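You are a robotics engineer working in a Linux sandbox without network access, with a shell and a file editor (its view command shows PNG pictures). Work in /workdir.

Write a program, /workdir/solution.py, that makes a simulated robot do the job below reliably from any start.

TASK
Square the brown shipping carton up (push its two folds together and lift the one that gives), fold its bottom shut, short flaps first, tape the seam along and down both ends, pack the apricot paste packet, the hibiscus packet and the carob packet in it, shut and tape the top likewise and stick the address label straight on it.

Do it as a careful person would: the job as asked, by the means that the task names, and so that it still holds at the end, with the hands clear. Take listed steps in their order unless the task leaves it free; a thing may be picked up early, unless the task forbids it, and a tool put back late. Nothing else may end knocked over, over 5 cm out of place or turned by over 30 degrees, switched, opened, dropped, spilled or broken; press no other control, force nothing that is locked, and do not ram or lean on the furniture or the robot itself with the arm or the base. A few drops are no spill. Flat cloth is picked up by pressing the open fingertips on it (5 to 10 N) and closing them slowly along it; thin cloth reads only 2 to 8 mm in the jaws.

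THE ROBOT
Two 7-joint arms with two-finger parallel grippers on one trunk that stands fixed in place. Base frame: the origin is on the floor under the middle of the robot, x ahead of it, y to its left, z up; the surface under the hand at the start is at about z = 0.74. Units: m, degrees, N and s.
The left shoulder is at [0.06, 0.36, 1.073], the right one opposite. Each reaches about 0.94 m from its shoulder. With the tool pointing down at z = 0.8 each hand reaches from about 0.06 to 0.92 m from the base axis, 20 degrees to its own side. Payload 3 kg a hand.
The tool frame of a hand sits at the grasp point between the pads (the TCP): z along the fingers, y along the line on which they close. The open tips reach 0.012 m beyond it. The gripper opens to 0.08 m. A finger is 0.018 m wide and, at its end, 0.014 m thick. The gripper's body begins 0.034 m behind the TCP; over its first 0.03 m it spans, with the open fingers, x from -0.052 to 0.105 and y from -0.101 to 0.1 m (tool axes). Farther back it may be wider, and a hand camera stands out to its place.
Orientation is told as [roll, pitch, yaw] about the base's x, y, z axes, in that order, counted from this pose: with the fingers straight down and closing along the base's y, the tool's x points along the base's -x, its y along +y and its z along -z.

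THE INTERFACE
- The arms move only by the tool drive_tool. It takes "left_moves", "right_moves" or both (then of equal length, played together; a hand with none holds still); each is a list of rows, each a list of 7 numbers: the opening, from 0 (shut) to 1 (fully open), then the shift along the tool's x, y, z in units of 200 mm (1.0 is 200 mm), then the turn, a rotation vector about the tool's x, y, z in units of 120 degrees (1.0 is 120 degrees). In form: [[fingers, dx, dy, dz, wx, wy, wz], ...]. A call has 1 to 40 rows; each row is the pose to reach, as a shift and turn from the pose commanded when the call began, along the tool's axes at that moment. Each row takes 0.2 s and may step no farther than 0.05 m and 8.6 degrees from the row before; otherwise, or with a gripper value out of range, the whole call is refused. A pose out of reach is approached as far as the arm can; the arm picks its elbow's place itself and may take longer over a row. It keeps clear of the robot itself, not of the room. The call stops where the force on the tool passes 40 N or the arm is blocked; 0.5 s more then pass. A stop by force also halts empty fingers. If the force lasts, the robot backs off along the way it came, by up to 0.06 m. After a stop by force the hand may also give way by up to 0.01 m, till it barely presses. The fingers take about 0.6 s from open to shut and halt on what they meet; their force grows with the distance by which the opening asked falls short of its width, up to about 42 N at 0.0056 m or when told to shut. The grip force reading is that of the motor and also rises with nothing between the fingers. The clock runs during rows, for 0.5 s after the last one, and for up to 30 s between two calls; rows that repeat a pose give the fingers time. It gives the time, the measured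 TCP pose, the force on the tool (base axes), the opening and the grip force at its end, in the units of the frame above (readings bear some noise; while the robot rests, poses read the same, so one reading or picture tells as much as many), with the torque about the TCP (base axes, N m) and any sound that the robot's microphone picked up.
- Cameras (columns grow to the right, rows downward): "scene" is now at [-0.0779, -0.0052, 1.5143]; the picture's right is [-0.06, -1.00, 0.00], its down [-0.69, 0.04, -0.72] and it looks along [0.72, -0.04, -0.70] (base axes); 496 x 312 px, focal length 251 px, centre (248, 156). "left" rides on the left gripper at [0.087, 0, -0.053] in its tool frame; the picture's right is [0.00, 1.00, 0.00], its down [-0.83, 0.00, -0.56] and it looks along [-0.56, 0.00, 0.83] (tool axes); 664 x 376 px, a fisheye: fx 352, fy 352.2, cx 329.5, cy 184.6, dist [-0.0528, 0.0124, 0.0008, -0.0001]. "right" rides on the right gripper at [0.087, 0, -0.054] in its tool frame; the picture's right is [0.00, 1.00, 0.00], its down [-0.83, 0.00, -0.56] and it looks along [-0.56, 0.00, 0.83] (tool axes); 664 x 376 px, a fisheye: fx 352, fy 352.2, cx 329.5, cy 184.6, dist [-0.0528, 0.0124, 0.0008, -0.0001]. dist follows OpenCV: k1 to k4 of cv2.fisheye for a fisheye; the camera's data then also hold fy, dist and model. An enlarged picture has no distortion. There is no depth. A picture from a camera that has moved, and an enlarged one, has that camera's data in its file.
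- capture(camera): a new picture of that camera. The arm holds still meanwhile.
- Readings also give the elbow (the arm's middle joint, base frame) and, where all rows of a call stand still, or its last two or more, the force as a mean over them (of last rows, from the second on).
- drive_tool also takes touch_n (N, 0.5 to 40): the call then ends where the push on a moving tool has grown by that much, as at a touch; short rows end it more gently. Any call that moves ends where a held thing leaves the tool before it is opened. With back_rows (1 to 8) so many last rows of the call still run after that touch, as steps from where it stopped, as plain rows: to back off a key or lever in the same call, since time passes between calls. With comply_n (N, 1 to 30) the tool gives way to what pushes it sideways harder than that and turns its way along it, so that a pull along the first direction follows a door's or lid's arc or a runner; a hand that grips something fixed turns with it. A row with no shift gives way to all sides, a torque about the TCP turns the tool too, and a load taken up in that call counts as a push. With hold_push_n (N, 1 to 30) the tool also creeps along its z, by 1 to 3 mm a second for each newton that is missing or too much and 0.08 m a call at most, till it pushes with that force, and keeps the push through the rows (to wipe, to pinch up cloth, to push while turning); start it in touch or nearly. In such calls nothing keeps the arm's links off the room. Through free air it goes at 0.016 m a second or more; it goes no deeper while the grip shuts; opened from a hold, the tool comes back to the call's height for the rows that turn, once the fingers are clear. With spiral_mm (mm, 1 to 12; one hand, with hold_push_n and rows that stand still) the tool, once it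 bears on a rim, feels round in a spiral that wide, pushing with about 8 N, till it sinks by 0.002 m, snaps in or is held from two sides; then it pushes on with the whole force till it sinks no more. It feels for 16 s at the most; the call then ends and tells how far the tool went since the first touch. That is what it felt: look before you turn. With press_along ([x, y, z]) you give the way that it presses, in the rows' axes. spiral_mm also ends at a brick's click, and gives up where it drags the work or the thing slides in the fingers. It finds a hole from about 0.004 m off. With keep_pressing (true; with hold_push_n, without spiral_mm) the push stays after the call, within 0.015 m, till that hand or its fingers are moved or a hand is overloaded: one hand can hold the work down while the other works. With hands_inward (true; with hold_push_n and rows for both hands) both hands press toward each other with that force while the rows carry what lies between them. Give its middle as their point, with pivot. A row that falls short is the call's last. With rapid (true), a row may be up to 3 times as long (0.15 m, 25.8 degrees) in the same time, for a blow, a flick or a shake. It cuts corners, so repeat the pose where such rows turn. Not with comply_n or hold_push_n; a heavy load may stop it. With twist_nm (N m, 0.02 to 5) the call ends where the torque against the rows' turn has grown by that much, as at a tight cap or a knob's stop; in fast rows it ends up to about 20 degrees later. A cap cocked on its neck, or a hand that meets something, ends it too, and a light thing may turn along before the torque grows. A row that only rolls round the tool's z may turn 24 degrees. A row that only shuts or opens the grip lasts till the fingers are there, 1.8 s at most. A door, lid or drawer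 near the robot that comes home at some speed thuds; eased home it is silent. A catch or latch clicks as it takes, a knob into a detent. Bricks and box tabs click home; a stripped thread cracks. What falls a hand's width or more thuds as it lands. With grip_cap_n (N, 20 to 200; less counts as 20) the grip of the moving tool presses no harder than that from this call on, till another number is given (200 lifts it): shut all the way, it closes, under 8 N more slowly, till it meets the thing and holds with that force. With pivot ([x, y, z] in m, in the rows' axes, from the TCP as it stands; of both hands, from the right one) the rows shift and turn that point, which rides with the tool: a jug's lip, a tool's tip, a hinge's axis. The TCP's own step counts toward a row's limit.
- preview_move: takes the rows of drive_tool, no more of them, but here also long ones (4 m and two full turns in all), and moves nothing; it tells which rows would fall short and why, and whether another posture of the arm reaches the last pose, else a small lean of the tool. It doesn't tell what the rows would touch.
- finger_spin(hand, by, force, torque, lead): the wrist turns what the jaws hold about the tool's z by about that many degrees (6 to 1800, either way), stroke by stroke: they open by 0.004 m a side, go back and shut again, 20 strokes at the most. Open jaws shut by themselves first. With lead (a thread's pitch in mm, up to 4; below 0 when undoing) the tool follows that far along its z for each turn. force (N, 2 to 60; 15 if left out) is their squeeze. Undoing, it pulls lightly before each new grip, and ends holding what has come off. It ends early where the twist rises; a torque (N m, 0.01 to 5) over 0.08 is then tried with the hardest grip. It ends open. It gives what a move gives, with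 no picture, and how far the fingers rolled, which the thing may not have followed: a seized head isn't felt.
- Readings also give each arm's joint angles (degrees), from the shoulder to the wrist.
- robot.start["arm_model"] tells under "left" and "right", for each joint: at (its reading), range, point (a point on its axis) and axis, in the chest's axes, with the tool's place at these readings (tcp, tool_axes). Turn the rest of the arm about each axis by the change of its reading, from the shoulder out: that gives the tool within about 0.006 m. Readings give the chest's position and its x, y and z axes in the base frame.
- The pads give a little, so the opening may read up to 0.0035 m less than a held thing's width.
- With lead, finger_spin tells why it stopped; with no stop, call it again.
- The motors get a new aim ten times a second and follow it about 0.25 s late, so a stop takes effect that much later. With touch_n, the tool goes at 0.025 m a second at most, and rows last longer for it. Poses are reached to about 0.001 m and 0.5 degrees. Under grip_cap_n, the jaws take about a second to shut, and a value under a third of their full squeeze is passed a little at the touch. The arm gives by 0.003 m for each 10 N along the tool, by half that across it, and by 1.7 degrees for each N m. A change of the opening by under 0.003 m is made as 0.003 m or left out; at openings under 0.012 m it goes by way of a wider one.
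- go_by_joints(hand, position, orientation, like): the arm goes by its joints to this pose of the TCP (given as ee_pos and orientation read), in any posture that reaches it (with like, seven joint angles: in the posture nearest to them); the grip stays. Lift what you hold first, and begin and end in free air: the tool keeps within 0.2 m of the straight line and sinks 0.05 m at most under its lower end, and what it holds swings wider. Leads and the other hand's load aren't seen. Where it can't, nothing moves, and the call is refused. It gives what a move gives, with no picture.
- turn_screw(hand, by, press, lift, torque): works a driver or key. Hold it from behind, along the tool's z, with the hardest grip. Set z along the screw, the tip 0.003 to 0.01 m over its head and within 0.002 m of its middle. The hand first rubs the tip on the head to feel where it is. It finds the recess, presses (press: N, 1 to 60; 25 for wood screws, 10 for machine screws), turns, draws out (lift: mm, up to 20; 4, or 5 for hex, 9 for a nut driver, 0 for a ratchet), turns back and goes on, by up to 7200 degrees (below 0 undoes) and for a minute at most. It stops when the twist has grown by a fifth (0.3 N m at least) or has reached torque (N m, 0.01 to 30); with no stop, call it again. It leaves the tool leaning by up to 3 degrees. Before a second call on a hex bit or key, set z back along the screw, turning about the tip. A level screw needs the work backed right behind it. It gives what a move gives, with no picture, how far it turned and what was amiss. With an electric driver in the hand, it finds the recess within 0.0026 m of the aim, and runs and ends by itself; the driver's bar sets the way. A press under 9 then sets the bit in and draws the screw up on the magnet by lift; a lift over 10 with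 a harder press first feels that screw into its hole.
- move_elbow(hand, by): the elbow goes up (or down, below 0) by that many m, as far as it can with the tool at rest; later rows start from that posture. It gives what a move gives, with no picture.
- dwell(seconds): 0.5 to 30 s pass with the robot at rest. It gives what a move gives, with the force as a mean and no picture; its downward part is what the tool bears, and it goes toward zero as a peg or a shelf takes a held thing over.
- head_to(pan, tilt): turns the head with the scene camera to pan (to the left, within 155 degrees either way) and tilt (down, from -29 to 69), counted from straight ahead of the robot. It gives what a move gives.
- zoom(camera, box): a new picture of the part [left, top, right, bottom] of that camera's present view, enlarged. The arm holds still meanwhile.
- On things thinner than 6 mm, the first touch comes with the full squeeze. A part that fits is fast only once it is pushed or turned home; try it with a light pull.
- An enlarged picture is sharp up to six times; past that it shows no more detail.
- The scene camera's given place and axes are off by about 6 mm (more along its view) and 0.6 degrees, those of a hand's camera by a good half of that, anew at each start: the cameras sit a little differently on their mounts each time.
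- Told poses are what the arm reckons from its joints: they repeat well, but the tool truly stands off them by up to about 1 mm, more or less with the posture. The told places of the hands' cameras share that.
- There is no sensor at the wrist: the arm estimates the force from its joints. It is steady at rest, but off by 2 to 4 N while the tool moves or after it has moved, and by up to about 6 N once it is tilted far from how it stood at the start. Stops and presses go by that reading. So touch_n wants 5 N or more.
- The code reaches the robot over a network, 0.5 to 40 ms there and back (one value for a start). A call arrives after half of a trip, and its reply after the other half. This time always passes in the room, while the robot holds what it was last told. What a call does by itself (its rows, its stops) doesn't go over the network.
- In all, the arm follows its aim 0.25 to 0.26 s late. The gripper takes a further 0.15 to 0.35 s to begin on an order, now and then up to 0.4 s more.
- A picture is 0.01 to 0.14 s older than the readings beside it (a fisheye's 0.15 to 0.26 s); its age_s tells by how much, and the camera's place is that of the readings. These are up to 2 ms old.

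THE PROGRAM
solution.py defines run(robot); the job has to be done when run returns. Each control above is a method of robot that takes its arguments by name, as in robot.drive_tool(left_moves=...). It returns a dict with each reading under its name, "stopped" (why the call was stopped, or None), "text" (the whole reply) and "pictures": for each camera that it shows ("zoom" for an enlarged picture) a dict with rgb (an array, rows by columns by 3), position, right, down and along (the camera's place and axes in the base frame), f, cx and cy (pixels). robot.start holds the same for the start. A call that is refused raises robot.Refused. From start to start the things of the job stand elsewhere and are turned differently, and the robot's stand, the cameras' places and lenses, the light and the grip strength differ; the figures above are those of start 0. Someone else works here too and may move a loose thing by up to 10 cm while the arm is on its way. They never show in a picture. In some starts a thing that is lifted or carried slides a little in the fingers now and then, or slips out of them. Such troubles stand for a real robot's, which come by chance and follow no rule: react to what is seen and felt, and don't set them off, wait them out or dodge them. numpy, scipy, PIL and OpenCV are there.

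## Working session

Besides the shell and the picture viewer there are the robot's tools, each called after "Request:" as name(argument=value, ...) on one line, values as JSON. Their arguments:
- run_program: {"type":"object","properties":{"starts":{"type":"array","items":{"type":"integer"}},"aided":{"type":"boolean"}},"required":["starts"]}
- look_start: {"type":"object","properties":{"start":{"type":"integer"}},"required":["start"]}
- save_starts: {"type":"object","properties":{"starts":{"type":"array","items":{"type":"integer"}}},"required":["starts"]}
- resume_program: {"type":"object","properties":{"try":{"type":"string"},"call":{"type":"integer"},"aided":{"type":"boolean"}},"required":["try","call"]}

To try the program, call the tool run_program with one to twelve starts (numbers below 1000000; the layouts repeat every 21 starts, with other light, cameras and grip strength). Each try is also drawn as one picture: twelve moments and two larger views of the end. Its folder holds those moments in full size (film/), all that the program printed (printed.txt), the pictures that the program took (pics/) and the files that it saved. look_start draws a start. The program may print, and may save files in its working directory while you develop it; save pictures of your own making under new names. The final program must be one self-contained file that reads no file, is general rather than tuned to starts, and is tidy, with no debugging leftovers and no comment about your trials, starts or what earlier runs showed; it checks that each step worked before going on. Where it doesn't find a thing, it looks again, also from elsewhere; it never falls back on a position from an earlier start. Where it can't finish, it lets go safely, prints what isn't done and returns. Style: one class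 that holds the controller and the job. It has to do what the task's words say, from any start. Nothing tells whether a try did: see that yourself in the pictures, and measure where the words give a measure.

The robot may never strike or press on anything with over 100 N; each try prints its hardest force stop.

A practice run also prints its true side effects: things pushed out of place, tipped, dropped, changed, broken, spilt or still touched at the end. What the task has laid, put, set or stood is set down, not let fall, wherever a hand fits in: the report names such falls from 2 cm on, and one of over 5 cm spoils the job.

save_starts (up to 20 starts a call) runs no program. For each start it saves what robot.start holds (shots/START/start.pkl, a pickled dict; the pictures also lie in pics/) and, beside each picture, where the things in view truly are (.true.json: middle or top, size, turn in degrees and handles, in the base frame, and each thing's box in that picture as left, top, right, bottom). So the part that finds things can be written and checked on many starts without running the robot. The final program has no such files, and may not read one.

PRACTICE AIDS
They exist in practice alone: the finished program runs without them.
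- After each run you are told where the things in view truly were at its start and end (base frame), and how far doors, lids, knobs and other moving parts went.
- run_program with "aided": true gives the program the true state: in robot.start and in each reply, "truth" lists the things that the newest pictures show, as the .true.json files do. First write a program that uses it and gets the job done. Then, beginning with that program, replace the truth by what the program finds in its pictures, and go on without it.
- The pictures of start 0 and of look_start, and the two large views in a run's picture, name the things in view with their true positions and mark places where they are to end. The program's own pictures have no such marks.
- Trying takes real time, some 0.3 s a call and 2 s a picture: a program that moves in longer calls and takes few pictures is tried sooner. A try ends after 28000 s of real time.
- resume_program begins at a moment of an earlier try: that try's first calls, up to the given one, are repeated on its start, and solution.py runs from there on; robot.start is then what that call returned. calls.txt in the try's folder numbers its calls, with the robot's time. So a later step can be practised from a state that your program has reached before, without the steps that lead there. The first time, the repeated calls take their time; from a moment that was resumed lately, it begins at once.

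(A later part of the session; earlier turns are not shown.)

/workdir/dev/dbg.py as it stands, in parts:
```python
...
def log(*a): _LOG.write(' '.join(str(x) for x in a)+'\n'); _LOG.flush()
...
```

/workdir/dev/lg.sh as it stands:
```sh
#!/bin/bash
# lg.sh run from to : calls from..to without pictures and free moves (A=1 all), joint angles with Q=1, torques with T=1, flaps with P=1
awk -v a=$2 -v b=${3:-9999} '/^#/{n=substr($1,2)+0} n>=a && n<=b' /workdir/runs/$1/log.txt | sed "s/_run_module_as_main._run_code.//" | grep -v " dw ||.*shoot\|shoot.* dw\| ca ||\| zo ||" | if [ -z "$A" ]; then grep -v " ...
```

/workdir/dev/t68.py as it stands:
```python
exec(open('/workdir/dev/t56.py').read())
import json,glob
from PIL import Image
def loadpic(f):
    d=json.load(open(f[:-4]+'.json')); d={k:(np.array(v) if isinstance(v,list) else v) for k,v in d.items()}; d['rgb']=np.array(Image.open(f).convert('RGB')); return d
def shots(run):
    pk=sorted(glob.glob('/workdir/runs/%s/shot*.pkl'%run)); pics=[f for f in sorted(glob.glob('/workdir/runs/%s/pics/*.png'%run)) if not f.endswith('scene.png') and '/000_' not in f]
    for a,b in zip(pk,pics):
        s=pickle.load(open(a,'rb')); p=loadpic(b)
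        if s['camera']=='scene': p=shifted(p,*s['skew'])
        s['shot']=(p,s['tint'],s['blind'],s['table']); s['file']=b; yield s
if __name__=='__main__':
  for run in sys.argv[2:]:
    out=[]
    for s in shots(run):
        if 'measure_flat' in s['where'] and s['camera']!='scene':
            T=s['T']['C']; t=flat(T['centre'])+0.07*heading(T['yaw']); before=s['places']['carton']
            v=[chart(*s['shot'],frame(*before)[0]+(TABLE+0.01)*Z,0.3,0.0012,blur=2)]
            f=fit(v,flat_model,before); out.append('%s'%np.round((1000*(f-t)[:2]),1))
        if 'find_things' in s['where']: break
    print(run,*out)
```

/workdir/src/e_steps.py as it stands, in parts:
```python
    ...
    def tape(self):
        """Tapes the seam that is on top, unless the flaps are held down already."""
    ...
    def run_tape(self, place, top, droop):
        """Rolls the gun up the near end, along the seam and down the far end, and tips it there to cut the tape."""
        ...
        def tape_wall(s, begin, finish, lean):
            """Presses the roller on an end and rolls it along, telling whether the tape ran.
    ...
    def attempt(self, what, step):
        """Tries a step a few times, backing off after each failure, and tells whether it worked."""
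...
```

```bash
cd /workdir; cat dev/t72.py; python3 dev/t72.py x 092_start12 092_start15 092_start14 092_start1 092_start4 092_start16 092_start2 092_start0 092_start18 2>&1 | tail -40; grep -n "STEP 7\|FAILED\|STEP 16" runs/092_start12/log.txt runs/092_start15/log.txt | cut -c1-200
```

```text
exec(open('/workdir/dev/t68.py').read().split('\nif __name__')[0])
# the end wall that faces the robot just after turning over
ims=[]
for run in sys.argv[2:]:
    g=[l for l in open('/workdir/runs/%s/log.txt'%run) if 'HELD red' in l]; g=g and g[0].split(']g')[1][:2]
    for s in shots(run):
        if 'turn_over' not in s['where']: continue
        T=s['T']['C']; c=flat(T['centre']); u=heading(T['yaw']); nn=left_of(u); c=c+nn*0.0718*np.sign(nn@(flat(s['box'])-c)); p=s['shot'][0]
        import itertools
        st=pickle.load(open('/workdir/runs/%s/state09.pkl'%run,'rb')); c=flat(st['box']); u=heading(st['box'][2])
        sg=np.sign((p['position']-c)@u); o=c+sg*u*(HALF_LONG+BOARD)
        a=np.arange(-0.09,0.09,0.001); z=np.arange(0.87,0.69,-0.001)
        pts=o+a[None,:,None]*left_of(sg*u)+z[:,None,None]*Z; px=project(p,pts).astype(np.float32)
        im=cv2.remap(p['rgb'],px,None,cv2.INTER_CUBIC); im=np.clip(im*1.5,0,255).astype(np.uint8).copy()
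        cv2.putText(im,'%s g%s'%(run,g),(2,12),0,0.45,(255,255,0),1); ims.append(im); break
ims+=[0*ims[0]]*(-len(ims)%8)
Image.fromarray(np.vstack([np.hstack(ims[i:i+8]) for i in range(0,len(ims),8)])).save('/workdir/tmp/m.png')
runs/092_start12/log.txt:163:STEP 7 tape the bottom at call 120 t=273
runs/092_start12/log.txt:272:FAILED 7 RuntimeError('the tape did not stick to the far end') | run_tape:1461 < tape:1380 < f:1671
runs/092_start12/log.txt:292:STEP 7 tape the bottom at call 231 t=481
runs/092_start12/log.txt:401:FAILED 7 RuntimeError('the tape did not stick to the far end') | run_tape:1461 < tape:1380 < f:1671
runs/092_start12/log.txt:421:STEP 7 tape the bottom at call 339 t=685
runs/092_start12/log.txt:527:FAILED 7 RuntimeError('the tape did not stick to the far end') | run_tape:1461 < tape:1380 < f:1671
runs/092_start15/log.txt:149:STEP 7 tape the bottom at call 107 t=247
runs/092_start15/log.txt:456:STEP 16 tape the top at call 369 t=777
runs/092_start15/log.txt:563:FAILED 16 RuntimeError('the tape did not stick to the far end') | run_tape:1461 < tape:1380 < f:1671
runs/092_start15/log.txt:584:STEP 16 tape the top at call 478 t=982
runs/092_start15/log.txt:690:FAILED 16 RuntimeError('the tape did not stick to the far end') | run_tape:1461 < tape:1380 < f:1671
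runs/092_start15/log.txt:711:STEP 16 tape the top at call 586 t=1187
runs/092_start15/log.txt:822:FAILED 16 RuntimeError('the tape did not stick to the far end') | run_tape:1461 < tape:1380 < f:1671
```

```bash
cd /workdir; n=$(grep "STEP 18" runs/092_start4/log.txt | head -1 | sed 's/.*at call \([0-9]*\).*/\1/'); Q=1 W=260 dev/lg.sh 092_start4 $n | head -50
```

```text
   LABEL label_model -0.33 off [0.9 -5.3 0.4] true off [-441.7 -255.9 -76.7]
STEP 18 stick the label on at call 520 t=1091
   SEE model 0.76 [614 308] [7 86 86] err [0.3 -1.6 0.2]
#522 stick_label.approach R[382 -90 1123] F[2 2 -1] o0.3 q[30 -25 8 136 4 68 -9] ||  C[605 381 792] y7
#525 stick_label.approach R[588 282 965] F[2 0 -0] o0.3 q[52 47 5 76 -84 43 -163] || C[605 381 792] y7
#526 stick_label R[588 282 924] F[2 -1 -1] o0.3 q[52 51 4 75 -87 42 -159] || C[605 381 792] y7
#527 stick_label R[569 280 868] F[0 -1 1] o0.3 q[47 55 12 73 -73 41 -172] || C[604 381 792] y7
#528 stick_label R[570 280 870] F[2 0 -0] o12.4 q[47 55 12 73 -73 41 -172] || C[604 381 792] y7
   NOTE SLOW 529 58 s for 2.3
#529 stick_label.withdraw dr REAL58 | R[539 277 879] F[2 0 -2] o12.4 q[48 50 12 80 -74 41 -169] || C[604 381 792] y7
#530 stick_label R[578 281 884] F[1 0 -2] o12.4 q[40 58 22 66 -55 48 -194] || C[604 381 792] y7
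#531 stick_label R[586 282 872] F[1 0 -3] o12.4 q[40 60 22 63 -55 47 -194] || C[604 381 792] y7
#532 stick_label R[623 286 872] F[1 0 -1] o12.4 q[41 68 22 49 -52 51 -202] || C[604 381 792] y7
#533 stick_label R[644 290 873] F[0 -0 -1] o12.4 q[44 78 24 30 -50 56 -210] || C[604 381 792] y7
   NOTE 533 ['right hand out of reach: row 3 (row 3: joint 7 at its end (1 is at the shoulder); short by 0.007 m and 0.0 degrees)']
FAILED 18 RuntimeError('the right hand fell short of its goal') | move:698 < stick_label:1497 < f:1671
#534 BACK.wait dw || C[604 381 792] y7
#535 BACK R[645 289 874] F[3 1 1] o47.8 q[44 78 23 30 -51 56 -210] || C[601 381 792] y7
#536 BACK R[630 288 898] F[2 1 -1] o48.5 q[37 70 35 45 -63 57 -202] || C[598 380 792] y7
STEP 18 stick the label on at call 539 t=1128
#540 stick_label.approach R[382 -90 1123] F[1 1 -1] o12.4 q[30 -25 9 136 4 68 -9] ||  C[598 380 792] y7
#543 stick_label.approach R[586 283 905] F[1 0 -2] o12.4 q[41 57 20 64 -52 49 -196] || C[598 380 792] y7
#544 stick_label R[587 283 873] F[0 -0 -1] o12.4 q[42 60 19 63 -53 47 -195] || C[599 380 792] y7
#545 stick_label R[625 288 872] F[1 1 -2] o12.4 q[43 69 20 47 -50 51 -203] || C[599 380 792] y7
#546 stick_label R[645 290 873] F[2 0 -1] o12.4 q[44 80 28 27 -55 58 -210] || C[599 380 792] y7
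   NOTE 546 ['right hand out of reach: row 3 (row 3: joint 7 at its end (1 is at the shoulder); short by 0.008 m and 0.0 degrees)']
FAILED 18 RuntimeError('the right hand fell short of its goal') | move:698 < stick_label:1497 < f:1671
#547 BACK.wait dw || C[599 380 792] y7
#548 BACK R[646 289 875] F[4 1 2] o47.8 q[44 80 28 27 -55 58 -210] || C[597 380 792] y7
#549 BACK R[630 288 898] F[1 1 -2] o48.5 q[38 70 33 45 -62 57 -202] || C[597 381 792] y7
STEP 18 stick the label on at call 552 t=1156
#553 stick_label.approach R[382 -90 1123] F[2 1 -2] o12.4 q[30 -25 9 136 4 68 -9] ||  C[597 381 792] y7
#556 stick_label.approach R[586 284 906] F[2 2 -0] o12.4 q[42 57 20 63 -52 49 -196] || C[597 381 792] y7
#557 stick_label R[586 283 872] F[2 0 -2] o12.4 q[42 60 19 63 -53 47 -195] || C[597 381 792] y7
#558 stick_label R[625 288 872] F[2 1 -3] o12.4 q[43 69 20 47 -50 51 -203] || C[597 381 792] y7
#559 stick_label R[646 290 874] F[1 -0 -1] o12.4 q[44 80 28 27 -55 58 -210] || C[597 381 792] y7
   NOTE 559 ['right hand out of reach: row 3 (row 3: joint 7 at its end (1 is at the shoulder); short by 0.008 m and 0.0 degrees)']
FAILED 18 RuntimeError('the right hand fell short of its goal') | move:698 < stick_label:1497 < f:1671
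```

```bash
cd /workdir; sed -n 120,300p src/c_arms.py
```

```text
            if p[2] < height - 0.04:
                righting = Rotation.from_rotvec(np.cross(R[:, 2], -Z) * (0 if self.load else 0.6)).as_matrix()
                self.move({hand: (p + 0.12 * easing(hand, p), righting @ R, jaws)}, exact=False)
                self.move(self.hover(self.here(hand), height))

    def swing_to(self, hand, *way):
        """Takes a hand through free air to the first goal of a way, in the easiest posture for all of it."""
        def via(f):
            place, turned = forward(hand, start + (goal - start) * f) if f < 1 else (p, R)
            return vec(*place[:2], max(place[2], low)), turned, jaws

        (p, R, _), start, goal = way[0][hand], self.reading(hand, "joint angles"), self.course(hand, way)[1][0]
        if goal is None:
            raise RuntimeError(f"the {hand} hand cannot reach {np.round(p, 2)}")
        low, jaws = min(p[2], self.aim[hand][0][2]), self.aim[hand][2]
        if self.has_gun(hand):
            self.move(*({hand: via(k / 6)} for k in range(1, 7)), exact=False)
            start = self.reading(hand, "joint angles")
        parts = 1 + int(abs(goal - start)[:6].max() / 50)
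        for k in range(1, parts + 1):
            place, turned, _ = via(k / parts)
            angles = Rotation.from_matrix(turned @ TOOL_DOWN).as_euler("xyz", degrees=True)
            try:
                self.state = self.robot.go_by_joints(hand=hand, position=place.tolist(), orientation=angles.tolist(),
                                                     like=(start + (goal - start) * k / parts).tolist())
                self.aim[hand] = (*self.pose(hand), jaws)
            except self.robot.Refused:
                self.move(*({hand: via((k - rest) / parts)} for rest in (0.8, 0.6, 0.4, 0.2, 0)), exact=False)
            if self.state["stopped"]:
                raise RuntimeError(self.state["stopped"])

    def approach(self, *way, height=1.07):
        """Brings the hands over the first goal of a way, in postures that suit all of it, and down to that goal."""
        self.rise(*way[0], height=height)
        self.move({hand: (*self.aim[hand][:2], jaws) for hand, (_, _, jaws) in way[0].items()})
        for hand in way[0]:
            self.swing_to(hand, *self.entry(way, height))
        self.move(way[0])

    def park(self, *hands):
        """Lifts the hands and takes them out of the head camera's view of the carton."""
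        hands = [hand for hand in hands or HANDS if np.linalg.norm(self.aim[hand][0] - self.parks[hand][0]) > 0.01]
        if hands:
            self.rise(*hands)
        for hand in hands:
            self.swing_to(hand, self.parks)

    # ---------------------------------------------------------------- planning

    def crowding(self, balls, margin, without=""):
        """How far spheres come inside a margin round the walls, the table, its back part and the things on it."""
        blocks = [(*self.table, 0, side * (TABLE_WIDTH / 2 + 0.5), 0, 2, 0.5, 2) for side in (-1, 1)]
        blocks += [(*self.table, WORK_DEPTH + 0.3 + back, 0, 0, 0.3, 1, height) for back, height in ((0, 0.1), (0.04, 0.3))]
        blocks += [(*self.table, 0.5, 0, -0.1 - margin, 0.5, 1, 0.1)]
        blocks += [(*place, *part) for name, place in self.places.items() if name != without for part in BULK.get(name, ())]
        blocks = np.array(blocks)
        room = clearances(balls, blocks)
        return ((np.maximum(0, margin - room) / 0.01) ** 2 + np.maximum(0, 0.005 - room) / 0.001 * (blocks[:, 5] == 0)).sum()

    def sweep(self, hand, way, without="", gun=False, start=None):
        """How awkward and how tight a way is for an arm, and the spheres that the arm takes up at each goal."""
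        strain, track = self.course(hand, way, start)
        balls = [carried(PALM, *goal[hand][:2]) if q is None else spheres(hand, q, goal[hand][2]) for goal, q in zip(way, track)]
        if gun:
            guns = [carried(GUN_IN_HAND, *goal[hand][:2]) for goal in way]
            strain += max(clash(held, arm[:8]) if q is not None else 0 for held, arm, q in zip(guns, balls, track))
            balls = [np.vstack(parts) for parts in zip(balls, guns)]
        return strain + self.crowding(np.vstack(balls), 0.015, without), balls

    def trouble(self, *way, without=""):
        return sum(self.sweep(hand, [goal for goal in way if hand in goal], without)[0] for hand in way[0])

    def easiest(self, ways, without="", dislikes=0):
        """The index of the way for one hand that gives the least trouble, the other arm staying where it is."""
        def cost(way):
            (hand,), (other,) = way[0], set(HANDS) - set(way[0])
            strain, balls = self.sweep(hand, self.entry(way), without)
            return strain + clash(np.vstack(balls), spheres(other, self.reading(other, "joint angles"), 1.0))

        return np.argmin(np.add([cost(way) for way in ways], dislikes))

    def folder(self, place):
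        """The better side for the right hand's camera in squaring: the cost and the side."""
        return min((self.trouble(folding(place, camera, 0, -0.01), folding(place, camera, 60, 0),
                                 only("right", folding(place, camera, 135, 0))), camera) for camera in (1, -1))

    def tumbler(self, start, end, shape, tilts=(35, 50)):
        """The best tilt of the hands for a quarter turn: the cost and the tilt."""
        return min((self.trouble(*(tumbling(start, end, shape, tilt, *point) for point in TUMBLE_WAY)), tilt) for tilt in tilts)

    def steadier(self, place, top, options, left):
        """The first easy way of holding the carton down that keeps off the left arm's spheres: the cost and the way."""
        goals = [steadying(place, top, *option) for option in options]
        arms = [self.sweep("right", [moved(goal, 0.12 * Z - 0.1 * heading(place[2] + 90)), moved(goal, 0.06 * Z), goal]) for goal in goals]
        costs = [strain + clash(np.vstack(left), np.vstack(right)) + 0.1 * k for k, (strain, right) in enumerate(arms)]
        return min(costs), options[np.argmin(costs)]

    def footing(self, place, half, margin=0.02, resting=None):
        """How badly a carton of these half sizes fits on the table at a place; all but its resting part may stand out."""
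        front, ahead = frame(*self.table)
        depth = ((outline(place, resting or half)[:, :3] - front) @ ahead).min()
        return self.crowding(outline(place, half), margin) + (max(0, 0.02 - depth) / 0.035) ** 4

    def route(self, start, end):
        """The places through which the flat carton best passes from start to end, turning where there is room for that."""
        count = 2 + int(abs(wrap(end[2] - start[2])) / 8)
        yaws = start[2] + wrap(end[2] - start[2]) * np.clip(np.arange(-2, count + 3) / count, 0, 1)
        grid = np.vstack([start[:2], end[:2], (start + end)[:2] / 2 + 0.014 * np.array(list(itertools.product(range(-9, 10), repeat=2)))])
        hops = ((grid[:, None] - grid) ** 2).sum(2) / 0.03 ** 2
        costs, trails = hops[0], []
        for yaw in yaws:
            through = (costs + [self.footing((*point, yaw), (HALF_FLAT, HALF_TUBE), 0.02, (0.06, 0.05)) for point in grid])[:, None] + hops
            costs, trails = through.min(0), [through.argmin(0), *trails]
        k, places = 1, [end]
        for yaw, trail in zip(yaws[::-1], trails):
            k = trail[k]
            places.insert(0, vec(*grid[k], yaw))
        return [start, *places]

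    def squaring_cost(self, place):
        middle, u = frame(*place)
        way = place - self.places["carton"]
        yield math.hypot(*way[:2]) / 0.1 + abs(wrap(way[2])) / 90 + (max(0, wrap(place[2] + 78)) / 8) ** 2
        yield self.footing(place, (HALF_FLAT, HALF_TUBE), 0.012, (HALF_LONG + 0.02, WALL / 2 + 0.01))
        yield self.folder(place)[0]
        yield self.tumbler(vec(*(middle + 0.01 * u)[:2], place[2] + 180), self.bench, TUBE_UP)[0] / 2

    def bench_cost(self, place):
        """The carton's place for the work in which the hands face each other; its yaw points to the left hand."""
        yield max(self.footing(place + side * Z, (HALF_LONG + BOARD, HALF_WIDE + BOARD)) for side in (0, 90))
        yield self.trouble(tucking(place, HIGH_RIM, -0.075, 0.022, 0.2), tucking(place, HIGH_RIM, 0.038, 0.02)) / 2
        yield self.trouble(spreading(place, HALF_WIDE, -16), spreading(place, HALF_WIDE, 90)) / 2
        yield self.tumbler(place, place, BOX_UP)[0] / 2
        yield self.tumbler(place, place, TUBE_UP)[0] / 2

    def berth_cost(self, place):
        """The carton's place for packing, where its open flaps leave room for the hand at the packets."""
        yield math.dist(place[:2], self.bench[:2]) / 0.1 + abs(place[2] - self.bench[2]) / 40
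        yield self.footing(place, (HALF_LONG + BOARD, HALF_WIDE + BOARD))
        palms = [carried(PALM, *way[-3]["left"][:2]) for name, (*_, height) in PACKETS.items() if name in self.places
                 for way in packet_grasps(self.places[name], height)[:2]]
        yield sum(max(0, 0.03 - clearances(palm, vec(*place, *OPEN_FLAPS)[None])[0]) ** 2 for palm in palms) / 0.01 ** 2
        yield self.trouble(spreading(place, HALF_LONG, -16), spreading(place, HALF_LONG, 90)) / 2
        yield self.trouble(tucking(place, LOW_RIM, -0.075, 0.022, 0.2), tucking(place, LOW_RIM, 0.038, -0.02)) / 2
        yield self.trouble(*(packing(place, *slot) for slot in SLOTS.values())) / 2

    def dock_cost(self, place):
        """The carton's place for taping and labelling; its yaw is the way of the gun."""
        yield self.footing(place, (HALF_LONG + BOARD, HALF_WIDE + BOARD))
        for top in (LOW_RIM, HIGH_RIM):
            cost, left = self.sweep("left", [taping(place, top, *point) for point in self.gun_way], gun=True)
            yield cost
            yield (self.steadier(place, top, AHEAD_OF_GUN[:4], left[:5])[0] + self.steadier(place, top, BEHIND_GUN[1::2], left[6:])[0]) / 2
        yield self.trouble(closing(place, LOW_RIM, -70, 0.08), closing(place, HIGH_RIM, 90)) / 2 + self.trouble(labelling(place, 0)) / 2
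        yield self.tumbler(place + 90 * Z, self.bench, BOX_OVER)[0] / 2

    def best_place(self, costs, yaws):
        """The place round the carton with the least sum of costs; hopeless ones are dropped early."""
        def total(*place):
            for cost in itertools.accumulate(costs(vec(*place))):
                if cost > 2 * min(tried.values(), default=math.inf) + 5:
                    return cost + 10
            tried[place] = cost
            return cost

        front, ahead = frame(*self.table)
        middle = front + left_of(ahead) * ((frame(*self.places["carton"])[0] - front) @ left_of(ahead))
        tried = {}
        for depth, side, yaw in itertools.product((0.15, 0.12, 0.1, 0.19, 0.22, 0.25), (0, 0.03, -0.03, 0.06, -0.07, 0.09, 0.12), yaws):
            total(*(middle + depth * ahead + side * left_of(ahead))[:2], yaw)
        for seed in sorted(tried, key=tried.get)[:1 if min(tried.values()) < 4 else 4]:
            descend(total, vec(*seed), (0.02, 0.02, 7), 40)
        return vec(*min(tried, key=tried.get))
```

```bash
cd /workdir; Q=1 T=1 W=230 dev/lg.sh 092_start12 128 222 | grep -v "steady\|let_go\|shoot" | sed 's/tape.run_tape.//; s/C\[[^]]*\] y-*[0-9]*//'
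```

```text
#128 tape.take L[869 439 811] F[0 -0 1] T[0.06 -0.15 0.17] o55.9 q[-6 66 2 56 -11 50 -76] || 
#129 tape.take L[876 412 776] F[-1 -0 1] T[-0.14 -0.20 0.16] o30.0 q[-4 72 2 49 -11 50 -74] || 
#130 tape.take L[876 412 778] F[-1 -1 3] T[-0.12 -0.08 0.12] o23.2 q[-4 72 2 48 -11 51 -74] ||  HELD red t[-31 17 5]g22 tilt6/10
   SAG 1.8
#133 tape L[840 404 866] F[-1 -0 -5] T[0.28 -0.14 -0.01] o21.9 q[-4 59 4 56 -9 66 -76] ||  HELD red t[-31 18 5]g22 tilt0/0
   SAG 2.2
   SEE <lambda> 0.72 [689 -14] [26] err [3.0 -1.2 0.1]
   SAG 3.3
#152 L[442 -117 991] F[-3 2 -5] T[-0.05 0.19 0.46] o21.9 q[42 13 3 139 154 68 -26] ||  HELD red t[-30 17 6]g22 tilt90/90
#153 tape_wall.roll L[456 -111 992] F[-2 2 -4] T[0.01 0.10 0.29] o21.9 q[41 14 2 138 153 68 -24] ||  HELD red t[-30 17 6]g22 tilt90/90
#154 tape_wall.roll L[457 -110 991] F[-5 2 -4] T[-0.11 0.39 0.27] o21.9 q[40 14 2 138 152 68 -24] ||  HELD red t[-30 17 6]g22 tilt90/90
#155 tape_wall.roll L[459 -109 991] F[-7 1 -4] T[-0.21 0.64 0.25] o22.1 q[40 14 2 138 152 68 -23] ||  HELD red t[-29 17 6]g22 tilt90/90
   NOTE 155 ['heard: rip']
#156 tape_wall.roll L[460 -108 1024] F[-4 1 -6] T[-0.09 0.43 0.30] o22.1 q[40 9 3 138 152 64 -21] ||  HELD red t[-29 18 6]g22 tilt90/90
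#157 roll L[501 -90 1069] F[-3 3 -5] T[0.09 0.09 0.36] o21.9 q[37 6 2 134 147 60 -5] ||  HELD red t[-30 18 6]g21 tilt90/90
#158 press_top.roll L[501 -90 1066] F[-2 3 -3] T[0.09 -0.02 0.42] o21.9 q[37 6 2 134 146 60 -5] ||  HELD red t[-29 17 6]g22 tilt90/90
#159 press_top.roll L[500 -90 1065] F[-4 3 0] T[0.24 -0.26 0.52] o21.9 q[37 6 2 134 147 60 -5] ||  HELD red t[-30 17 6]g22 tilt90/90
   NOTE 159 ['heard: rip']
#160 press_top.roll L[501 -90 1064] F[-4 3 2] T[0.24 -0.44 0.55] o21.9 q[37 7 2 134 147 60 -6] ||  HELD red t[-31 17 6]g22 tilt90/90
#161 roll L[523 -80 1064] F[-2 2 -0] T[-0.04 -0.37 0.34] o22.1 q[36 8 0 132 144 61 -4] ||  HELD red t[-30 17 6]g22 tilt90/90
   NOTE 161 ['heard: rip']
#164 press_top.roll L[586 -51 1085] F[-5 2 1] T[-0.02 -0.40 0.60] o22.4 q[31 11 -1 126 137 60 18] ||  HELD red t[-30 16 6]g23 tilt90/90
   NOTE 164 ['heard: rip, rip']
#165 press_top.roll L[653 -20 1097] F[-2 2 5] T[-0.09 -0.23 0.41] o22.4 q[30 16 -6 117 132 61 39] ||  HELD red t[-29 17 6]g22 tilt90/90
   NOTE 165 ['heard: rip, rip']
#166 press_top.roll L[721 11 1096] F[-4 2 4] T[-0.11 0.47 0.41] o21.9 q[25 24 -6 106 128 62 60] ||  HELD red t[-29 18 7]g22 tilt90/90
   NOTE 166 ['heard: rip']
#167 press_top.roll L[787 42 1082] F[-3 3 2] T[-0.20 0.53 0.50] o21.9 q[20 33 -6 94 124 62 80] ||  HELD red t[-29 18 6]g21 tilt90/90
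   NOTE 167 ['heard: rip, rip']
#168 press_top.roll L[849 70 1058] F[-2 3 1] T[-0.15 0.50 0.42] o21.9 q[18 44 -8 79 121 62 101] ||  HELD red t[-29 19 6]g22 tilt90/90
   NOTE 168 ['heard: rip']
#169 press_top.roll L[849 70 1058] F[-2 3 1] T[-0.15 0.48 0.40] o21.9 q[18 44 -8 79 121 62 101] ||  HELD red t[-29 19 6]g22 tilt90/90
#170 press_top.roll L[850 70 1057] F[-2 3 2] T[-0.19 0.59 0.40] o21.9 q[17 44 -8 79 121 62 101] ||  HELD red t[-30 18 6]g22 tilt90/90
#171 press_top.roll L[870 79 1057] F[-2 3 1] T[-0.23 0.54 0.24] o21.9 q[16 48 -8 73 119 62 104] ||  HELD red t[-29 18 6]g22 tilt90/90
   NOTE 171 ['heard: rip, rip']
#172 press_top.roll L[870 80 1057] F[-2 2 2] T[-0.25 0.55 0.27] o21.9 q[16 48 -8 73 119 62 104] ||  HELD red t[-29 19 6]g22 tilt90/90
#183 roll L[919 101 1012] F[-3 1 -4] T[0.07 0.01 0.44] o21.9 q[11 64 -4 52 114 59 118] ||  HELD red t[-29 18 7]g23 tilt90/90
#184 tape_wall.roll L[919 101 1013] F[-3 2 -4] T[0.13 0.08 0.41] o21.9 q[11 64 -4 52 114 59 118] ||  HELD red t[-30 18 6]g22 tilt90/90
#185 tape_wall.roll L[916 100 1013] F[-3 3 -5] T[0.13 0.02 0.37] o21.9 q[11 63 -4 53 113 59 118] ||  HELD red t[-29 18 6]g22 tilt90/90
#186 tape_wall.roll L[913 98 1012] F[-2 3 -4] T[0.18 0.09 0.37] o21.9 q[11 62 -3 54 113 59 117] ||  HELD red t[-29 18 7]g22 tilt90/90
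#187 tape_wall.roll L[911 99 1012] F[0 4 -4] T[0.41 -0.18 0.36] o21.9 q[11 61 -3 56 114 59 116] ||  HELD red t[-29 18 6]g22 tilt90/90
#188 tape_wall.roll L[909 97 1013] F[1 4 -5] T[0.26 -0.36 0.43] o22.4 q[11 60 -3 57 114 59 116] ||  HELD red t[-30 17 6]g22 tilt90/90
#189 tape_wall.roll L[908 97 1013] F[1 4 -4] T[0.36 -0.28 0.46] o22.7 q[11 60 -3 58 114 59 115] ||  HELD red t[-30 17 7]g22 tilt90/90
#190 tape_wall.roll L[905 95 1013] F[0 5 -3] T[0.35 -0.31 0.54] o23.0 q[11 60 -2 58 114 59 115] ||  HELD red t[-31 16 6]g21 tilt90/90
#191 tape_wall.roll L[904 95 1012] F[0 4 -4] T[0.37 -0.31 0.52] o23.2 q[11 59 -2 59 114 59 114] ||  HELD red t[-32 15 6]g21 tilt90/90
#192 tape_wall.roll L[902 94 1013] F[1 4 -3] T[0.47 -0.29 0.45] o23.5 q[11 59 -2 60 114 59 114] ||  HELD red t[-32 15 6]g22 tilt90/90
#193 tape_wall.roll L[901 94 1013] F[1 4 -3] T[0.40 -0.34 0.48] o23.5 q[11 58 -2 60 115 59 114] ||  HELD red t[-33 15 6]g22 tilt90/90
#194 tape_wall.roll L[900 93 1013] F[1 4 -4] T[0.38 -0.37 0.48] o23.8 q[11 58 -2 61 115 59 114] ||  HELD red t[-32 15 6]g22 tilt90/90
#195 tape_wall.roll L[898 93 1012] F[2 4 -4] T[0.36 -0.35 0.44] o24.0 q[11 58 -2 61 115 59 113] ||  HELD red t[-32 15 6]g22 tilt90/90
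#196 tape_wall.roll L[897 92 1013] F[0 4 -5] T[0.28 -0.37 0.34] o24.0 q[11 57 -2 62 115 59 113] ||  HELD red t[-32 14 6]g22 tilt90/90
#197 tape_wall.roll L[895 91 1013] F[1 4 -5] T[0.32 -0.35 0.28] o24.3 q[11 57 -2 63 115 59 113] ||  HELD red t[-32 13 6]g22 tilt90/90
#198 tape_wall.roll L[893 90 1013] F[2 4 -5] T[0.30 -0.36 0.28] o24.6 q[11 57 -2 64 115 59 112] ||  HELD red t[-33 13 6]g22 tilt90/90
#199 tape_wall.roll L[893 90 1014] F[2 4 -5] T[0.30 -0.38 0.28] o24.6 q[11 56 -2 64 115 59 112] ||  HELD red t[-32 12 6]g22 tilt90/90
#200 tape_wall.roll L[891 89 1013] F[1 4 -4] T[0.34 -0.37 0.26] o24.8 q[11 56 -1 64 115 59 112] ||  HELD red t[-33 12 6]g22 tilt90/90
#201 tape_wall.roll L[890 89 1013] F[-0 4 -5] T[0.30 -0.36 0.25] o25.7 q[11 56 -1 65 115 59 115] ||  HELD red t[-32 11 6]g22 tilt90/90
#202 tape_wall.roll L[890 88 1013] F[1 4 -4] T[0.38 -0.38 0.20] o25.7 q[11 56 -1 65 115 59 115] ||  HELD red t[-32 10 7]g22 tilt90/90
#203 tape_wall.roll L[889 88 1013] F[0 4 -4] T[0.33 -0.38 0.21] o25.9 q[11 55 -1 65 115 59 114] ||  HELD red t[-32 10 6]g22 tilt90/90
#204 tape_wall.roll L[887 86 1012] F[0 4 -4] T[0.40 -0.29 0.17] o25.9 q[11 55 -1 66 115 59 114] ||  HELD red t[-32 9 6]g23 tilt90/90
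#205 tape_wall.roll L[884 85 980] F[-2 2 -4] T[0.16 -0.05 0.27] o26.2 q[10 58 0 65 116 60 110] ||  HELD red t[-32 9 6]g23 tilt90/90
#206 roll L[888 87 980] F[-2 2 -5] T[0.08 -0.07 0.21] o26.2 q[10 59 -0 64 115 60 110] ||  HELD red t[-32 9 6]g22 tilt90/90
#207 L[837 64 1025] F[0 4 -0] T[0.33 0.17 0.29] o26.2 q[12 46 1 81 119 62 80] ||  HELD red t[-31 8 6]g22 tilt90/90
#208 L[868 78 1029] F[-3 2 -3] T[0.26 0.13 0.57] o26.2 q[12 51 -2 72 117 62 86] ||  HELD red t[-31 8 6]g22 tilt90/90
#209 L[868 78 1117] F[-3 2 -4] T[0.17 0.02 0.45] o26.2 q[12 44 -1 72 114 58 93] ||  HELD red t[-31 9 6]g22 tilt90/90
#212 L[795 45 1210] F[-2 2 -4] T[0.10 0.18 0.44] o25.1 q[17 26 -2 88 115 56 78] ||  HELD red t[-31 11 6]g22 tilt90/90
   NOTE 212 ['heard: snap']
FAILED 7 RuntimeError('the tape did not stick to the far end') | run_tape:1461 < tape:1380 < f:1671
#213 BACK.wait dw ||  HELD red t[-30 11 6]g22 tilt90/90
#214 BACK.withdraw R[708 -180 1035] F[3 -2 -2] T[0.02 0.36 0.03] o79.4 q[13 23 3 92 -1 64 -8] ||  HELD red t[-30 11 6]g22 tilt90/90
#219 BACK.put_back.approach L[795 45 1210] F[-3 2 -5] T[0.06 0.27 0.50] o25.1 q[17 26 -2 88 115 56 78] ||  HELD red t[-31 11 6]g22 tilt90/90
```

```bash
cd /workdir; diff old/src_091/e_steps.py src/e_steps.py; for r in 091_start12 091_start15 092_start15 092_start14; do echo == $r; grep PLAN runs/$r/log.txt | tail -1; done
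```

```text
55a56,64
>     def raise_walls(self, way, u):
>         """A jolt stops the hands on the way; they then go on a little higher, or draw apart if it keeps happening."""
>         for _ in range(3):
>             with contextlib.suppress(RuntimeError):
>                 return self.move(*way, step=0.006)
>             way = [moved(goal, 0.001 * Z) for goal in way if goal["right"][0][2] > self.aim["right"][0][2] or goal is way[-1]]
>         self.move({**self.here("left", by=-0.07 * u), **self.here("right", by=0.06 * u)}, step=0.006, exact=False)
>         raise RuntimeError("the short walls did not rise")
> 
66,67c75,76
<         self.move(*(fold(angle, max(0.002, share * push), np.interp(angle, (50, 60, 75, 85), (0, 0.002, 0.002, 0.008)))
<                     for angle, share in arc if angle > min(start - 3, 84)), step=0.006)
---
>         self.raise_walls([fold(angle, max(0.002, share * push), np.interp(angle, (50, 60, 75, 85), (0, 0.002, 0.002, 0.008)))
>                           for angle, share in arc if angle > min(start - 3, 84)], u)
115c124
<             self.move(around, moved(way[0], jaws=0.6), step=0.01)
---
>             self.move(around, moved(way[0], jaws=0.8), step=0.01)
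184a194,195
>         if self.load:
>             self.put_back()
199a211
>         """Gives the angle by which the gun has drooped since it was taken, if that is small."""
201c213,214
<         if abs(self.see_sag() - seated) > 0.012:
---
>         droop = self.see_droop() - seated
>         if abs(droop) > 7.5:
202a216
>         return max(0, droop - 1)
260c274
<             lift, seated = self.take("tape gun", gun_grasps, (0.015, 0.028), 200), self.see_sag()
---
>             lift, seated = self.take("tape gun", gun_grasps, (0.015, 0.028), 200), self.see_droop()
264,265c278,279
<             self.swing_to("left", *(taping(self.box, top, *point) for point in GUN_WAY))
<             self.steady(top, AHEAD_OF_GUN, GUN_WAY[:5], 11)
---
>             self.swing_to("left", *(taping(self.box, top, *point) for point in self.gun_way))
>             self.steady(top, AHEAD_OF_GUN, self.gun_way[:5], 11)
268,269c282
<             self.check_gun(seated)
<             self.run_tape(self.box, top)
---
>             self.run_tape(self.box, top, self.check_gun(seated))
275c288
<         if self.bends[1] < 75:
---
>         if self.bends[1] < 62:
278c291
<     def run_tape(self, place, top):
---
>     def run_tape(self, place, top, droop):
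284c297
<             return moved(taping(place, top, *point), off)
---
>             return moved(taping(place, top, *point, droop=droop), off)
291c304
<             (p, R), (p0, R0, _) = self.pose("left"), taping(place, top, *point)["left"]
---
>             (p, R), (p0, R0, _) = self.pose("left"), taping(place, top, *point, droop=droop)["left"]
294,295c307,308
<         def pried():
<             return self.reading("left", "opening") > width + 0.00025
---
>         def pried(by=0.00025):
>             return self.reading("left", "opening") > width + by
299c312
<             The push prises a weak grip open, and the hand then leans on, so that the gun need not."""
---
>             The push prises a weak grip open; on the far end the hand then leans on as far as its wrist allows."""
303c316
<             for _ in range(16):
---
>             for _ in range(20):
305c318
<                 if force > (5.4 if "rip" in self.sounds else 7.8) or abs(twist) >= (9 if "rip" in self.sounds else 12):
---
>                 if force > 7.8 or pried(0.005) or "rip" in self.sounds and (force > 5.4 or pried(0.0007 if side > 0 else 0.0001)):
307,308c320,321
<                 if pried():
<                     twist += 3 * side
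---
>                 if side > 0 and pried() and self.reading("left", "joint angles")[6] < JOINT_HIGH[6] - 7:
>                     twist += 3
311a325
>             off[:] -= t * 0.002 * (side > 0 and pried())
315c329
<         def press_top(point, free):
---
>         def press_top(point):
318,319c332,333
<                 missing = 7.5 - (self.reading("left", "wrist_force")[2] - free)
<                 off[2] -= 0.0004 * missing * (abs(missing) > 2)
---
>                 missing = 8.3 - (self.reading("left", "wrist_force")[2] - unloaded)
>                 off[2] -= 0.0003 * missing * (abs(missing) > 1.5)
324,325c338,339
<         self.move(gun(*GUN_WAY[1]), gun(*GUN_WAY[2]), gun(-0.14, -leg, -37), step=0.02)
<         off[:] = -0.005 * t
---
>         self.move(gun(*self.gun_way[1]), gun(*self.gun_way[2]), gun(-0.14, -leg, -37), step=0.02)
>         off[:], unloaded, far = -0.005 * t, np.clip(self.reading("left", "wrist_force")[2], -6, -3), self.gun_way[-1][2]
327c341
<             self.move(gun(*GUN_WAY[2]), step=0.005)
---
>             self.move(gun(*self.gun_way[2]), step=0.005)
331,332c345
<         free = self.reading("left", "wrist_force")[2]
<         press_top((-0.1, radius, -25), free)
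---
>         press_top((-0.1, radius, -25))
336,337c349,350
<             press_top((s, radius, lean), free)
<         self.steady(top, BEHIND_GUN, GUN_WAY[6:])
---
>             press_top((s, radius, lean))
>         self.steady(top, BEHIND_GUN, self.gun_way[6:])
339c352
<         roll((0.104, radius, 50), (end - 0.005, radius + 0.002, 50), (end + 0.009, 0.004, 50), (end + 0.009, -0.012, 50))
---
>         roll((0.104, radius, 50), (end - 0.005, radius + 0.002, 50), (end + 0.009, 0.004, 50), (end + 0.009, -0.012, far))
341c354
<         stuck = tape_wall(end, -0.012, -leg - 0.006, 50)
---
>         stuck = tape_wall(end, -0.012, -leg - 0.006, far)
343c356
<         roll((end, -leg - 0.006, 50))
---
>         roll((end, -leg - 0.006, far))
406c419,423
<         self.dock = self.best_place(self.dock_cost, (25, 10, 40))
---
>         for lean in (60, 52):
>             self.gun_way = gun_way(lean)
>             self.dock = self.best_place(self.dock_cost, (25, 10, 40))
>             if sum(self.dock_cost(self.dock)) < 10:
>                 break
== 091_start12
   PLAN squaring_cost [689 -17 -77] [1.0 0.0 0.1 0.1] far 63
== 091_start15
   PLAN squaring_cost [703 -44 -77] [0.1 0.0 0.1 0.2] far 63
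== 092_start15
   PLAN squaring_cost [707 -44 -77] [0.1 0.0 0.1 0.1] far 60
== 092_start14
   PLAN squaring_cost [727 34 -78] [0.2 0.0 0.1 0.0] far 60
```

```bash
cd /workdir; cat > dev/far.sh <<'E'
#!/bin/bash
# far.sh run : the far wall of each taping
awk '/tape_wall/ {split($0,a,"L\\["); split(a[2],b," "); if (seen) print; } /steady /{ } /press_top/{seen=1} /STEP/{seen=0; if ($2==7||$2==16) print} /NOTE/{ if (seen && ($0 ~ /rip|snap|reach/) && last ~ /tape_wall/) print } /^#/{last=$0}' /workdir/runs/$1/log.txt | sed 's/attempt.tape.run_tape.//; s/work\.//; s/ t[0-9]* / /; s/tape_wall.roll dr | //; s/||.*HELD red t//; s/tilt.*//; s/q\[\([^ ]* \)\{6\}/q7[/' | cut -c1-150
E
chmod +x dev/far.sh; for r in 091_start12 092_start14 092_start15; do echo == $r; dev/far.sh $r | head -48; done
```

```text
== 091_start12
STEP 7 tape the bottom at call 134 t=306
#203 L[916 82 1004] F[-2 2 -4] T[0.13 -0.02 0.41] o21.9 q7[119] [-30 19 8]g22 
#204 L[913 81 1004] F[-3 3 -4] T[0.29 0.04 0.50] o21.9 q7[118] [-31 18 8]g22 
#205 L[910 80 1004] F[-2 3 -4] T[0.18 -0.02 0.36] o21.9 q7[117] [-31 18 8]g22 
#206 L[908 79 1004] F[-2 3 -4] T[0.15 0.09 0.43] o21.9 q7[116] [-30 18 8]g22 
#207 L[905 77 1004] F[-1 3 -5] T[0.10 -0.10 0.38] o21.9 q7[116] [-31 17 8]g22 
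#208 L[903 77 1005] F[3 4 -4] T[0.35 -0.34 0.17] o21.9 q7[114] [-31 17 8]g22 
   NOTE 208 ['heard: rip']
#209 L[901 76 1004] F[2 4 -4] T[0.39 -0.33 0.26] o22.4 q7[114] [-31 17 7]g22 
#210 L[901 76 1004] F[2 4 -3] T[0.37 -0.32 0.43] o23.5 q7[116] [-33 15 7]g21 
   NOTE 210 ['heard: rip']
#211 L[900 76 1005] F[0 3 -4] T[0.29 -0.30 0.35] o24.3 q7[118] [-33 13 7]g22 
#212 L[899 76 1002] F[2 2 -4] T[0.33 -0.38 0.31] o24.6 q7[118] [-33 12 7]g22 
   NOTE 212 ['left hand out of reach, approached as far as the arm can: row 2 (row 2: joint 7 at its end (1 is at the shoulder); short by 0.004 m and 
== 092_start14
STEP 7 tape the bottom at call 112 t=254
#177 L[920 100 1013] F[-1 -0 -5] T[0.05 -0.52 0.23] o22.0 q7[119] [-28 17 7]g23 
#178 L[917 99 1012] F[0 0 -4] T[0.18 -0.36 0.02] o22.0 q7[118] [-29 17 7]g22 
#179 L[915 98 1013] F[0 0 -5] T[0.10 -0.48 0.04] o22.0 q7[117] [-29 18 6]g22 
#180 L[912 97 1012] F[3 2 -5] T[0.24 -0.88 0.02] o22.0 q7[116] [-28 17 7]g22 
#181 L[910 96 1013] F[2 3 -5] T[0.31 -0.79 -0.09] o22.2 q7[116] [-30 16 7]g22 
#182 L[908 95 1013] F[4 2 -4] T[0.39 -0.73 -0.14] o22.6 q7[115] [-30 16 7]g22 
   NOTE 182 ['heard: rip']
#183 L[905 94 1013] F[3 2 -4] T[0.50 -0.80 -0.04] o23.0 q7[114] [-31 15 7]g22 
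#184 L[904 94 982] F[3 2 -4] T[0.41 -0.76 0.33] o23.4 q7[112] [-31 15 7]g22 
   NOTE 184 ['heard: rip']
STEP 16 tape the top at call 380 t=793
#446 L[922 101 945] F[1 -1 -4] T[0.22 -0.49 0.13] o22.0 q7[116] [-29 17 8]g22 
#447 L[920 100 945] F[0 -1 -3] T[0.36 -0.53 0.17] o22.0 q7[116] [-30 17 8]g22 
#448 L[918 98 944] F[0 -0 -4] T[0.24 -0.52 0.05] o22.0 q7[114] [-29 17 8]g22 
#449 L[916 98 945] F[4 0 -4] T[0.35 -0.81 -0.03] o22.0 q7[113] [-29 17 8]g21 
#450 L[913 97 944] F[4 1 -5] T[0.38 -0.79 0.01] o22.2 q7[112] [-29 17 8]g22 
#451 L[911 96 945] F[3 1 -4] T[0.32 -0.77 0.18] o22.6 q7[111] [-30 16 8]g22 
   NOTE 451 ['heard: rip']
#452 L[910 96 944] F[3 1 -5] T[0.27 -0.95 0.20] o23.6 q7[114] [-31 14 8]g22 
#453 L[908 94 914] F[0 -2 -4] T[0.05 -0.53 0.12] o23.8 q7[110] [-31 13 8]g22 
   NOTE 453 ['heard: rip']
== 092_start15
STEP 7 tape the bottom at call 107 t=247
#168 L[914 74 1015] F[-0 -1 -5] T[0.24 -0.57 0.41] o21.9 q7[117] [-30 17 7]g22 
#169 L[912 73 1015] F[0 -1 -5] T[0.18 -0.65 0.48] o21.9 q7[116] [-30 17 8]g22 
#170 L[909 72 1015] F[1 -2 -6] T[0.08 -0.71 0.33] o21.9 q7[116] [-30 17 8]g22 
#171 L[906 70 1015] F[1 -0 -6] T[0.09 -0.74 0.22] o21.9 q7[115] [-30 17 8]g22 
#172 L[904 70 1016] F[2 0 -5] T[0.20 -0.97 0.35] o21.9 q7[113] [-30 17 8]g22 
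#173 L[902 69 1015] F[2 1 -6] T[0.19 -0.98 0.27] o22.5 q7[113] [-31 16 8]g22 
#174 L[900 68 1014] F[4 1 -4] T[0.36 -0.91 0.20] o22.5 q7[112] [-31 16 7]g22 
#175 L[897 67 1016] F[4 1 -4] T[0.28 -1.02 0.09] o23.1 q7[112] [-32 16 7]g22 
#176 L[897 66 1015] F[3 1 -5] T[0.31 -0.92 0.26] o24.0 q7[115] [-33 13 7]g22 
   NOTE 176 ['heard: rip']
#177 L[895 65 983] F[0 -2 -5] T[0.26 -0.57 0.41] o24.3 q7[110] [-33 13 8]g22 
STEP 16 tape the top at call 369 t=777
#434 L[919 77 943] F[1 -1 -3] T[0.39 -0.45 0.38] o21.9 q7[117] [-30 18 7]g22 
#435 L[916 76 944] F[0 0 -3] T[0.47 -0.45 0.28] o21.9 q7[116] [-30 17 7]g22 
#436 L[913 75 944] F[2 0 -4] T[0.41 -0.63 0.17] o21.9 q7[115] [-30 17 7]g22 
#437 L[911 75 944] F[3 2 -4] T[0.45 -0.84 0.25] o22.2 q7[114] [-30 17 7]g22 
#438 L[909 73 944] F[3 3 -5] T[0.47 -0.86 0.29] o22.5 q7[113] [-32 17 7]g22 
#439 L[907 73 943] F[3 0 -5] T[0.52 -0.85 0.53] o22.8 q7[113] [-31 16 7]g22 
#440 L[905 72 944] F[3 1 -6] T[0.38 -0.88 0.45] o23.1 q7[112] [-32 15 7]g22 
#441 L[903 71 944] F[4 0 -6] T[0.38 -0.94 0.41] o23.4 q7[112] [-33 15 7]g22 
#442 L[903 71 943] F[3 1 -5] T[0.38 -0.82 0.34] o24.3 q7[115] [-33 13 7]g22 
#443 L[900 69 944] F[5 -0 -4] T[0.36 -0.72 0.30] o24.6 q7[114] [-33 12 6]g22 
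#444 L[897 68 943] F[3 0 -4] T[0.49 -0.69 0.40] o24.9 q7[113] [-33 12 6]g22 
#445 L[895 67 944] F[4 2 -3] T[0.53 -0.80 0.30] o25.2 q7[113] [-34 11 7]g22 
#446 L[892 66 944] F[4 0 -2] T[0.55 -0.75 0.43] o25.5 q7[112] [-33 10 7]g22 
#447 L[890 65 944] F[4 0 -5] T[0.39 -0.92 0.32] o25.8 q7[112] [-33 9 7]g22 
#448 L[890 64 944] F[1 0 -5] T[0.34 -0.66 0.39] o26.4 q7[116] [-33 7 7]g22 
#449 L[886 63 944] F[3 0 -4] T[0.53 -0.70 0.27] o26.7 q7[115] [-32 7 8]g22 
#450 L[884 62 944] F[3 1 -4] T[0.53 -0.71 0.25] o27.0 q7[114] [-33 7 8]g22 
#451 L[882 60 912] F[-1 -1 -5] T[0.29 -0.61 0.57] o27.0 q7[107] [-33 6 7]g22 
STEP 16 tape the top at call 478 t=982
#542 L[920 80 944] F[0 -0 -4] T[0.39 -0.56 0.27] o21.9 q7[117] [-31 18 6]g22 
#543 L[918 79 944] F[1 -0 -5] T[0.33 -0.54 0.17] o21.9 q7[116] [-31 17 6]g22 
#544 L[914 78 943] F[1 -1 -4] T[0.54 -0.48 0.16] o21.9 q7[115] [-31 17 6]g22 
#545 L[913 77 944] F[3 0 -6] T[0.49 -0.78 0.16] o21.9 q7[114] [-31 17 6]g22 
#546 L[910 76 944] F[4 1 -5] T[0.67 -0.78 0.09] o22.5 q7[112] [-32 17 6]g22 
#547 L[907 74 943] F[3 0 -6] T[0.55 -0.78 0.16] o22.8 q7[111] [-33 15 5]g22 
#548 L[907 75 944] F[3 0 -6] T[0.30 -0.93 0.36] o24.0 q7[115] [-33 14 6]g22 
#549 L[904 74 942] F[4 -0 -5] T[0.34 -0.96 0.37] o24.3 q7[114] [-34 13 6]g22 
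#550 L[902 73 943] F[5 1 -5] T[0.44 -0.96 0.24] o24.6 q7[114] [-33 13 6]g22 
#551 L[900 71 943] F[5 0 -5] T[0.47 -0.93 0.30] o24.9 q7[113] [-34 12 6]g22 
#552 L[897 70 943] F[3 -1 -4] T[0.47 -0.89 0.41] o25.2 q7[113] [-33 11 6]g22 
#553 L[895 69 944] F[3 1 -4] T[0.43 -1.05 0.41] o25.5 q7[112] [-33 10 6]g22 
#554 L[893 69 944] F[2 1 -4] T[0.54 -1.03 0.45] o25.5 q7[112] [-34 10 6]g22 
#555 L[893 68 944] F[1 2 -4] T[0.52 -0.79 0.52] o26.4 q7[115] [-33 8 6]g22 
#556 L[891 67 944] F[3 1 -5] T[0.48 -0.97 0.37] o26.4 q7[114] [-33 8 6]g22 
#557 L[888 66 943] F[4 0 -6] T[0.40 -0.95 0.28] o26.7 q7[113] [-33 8 6]g22 
```

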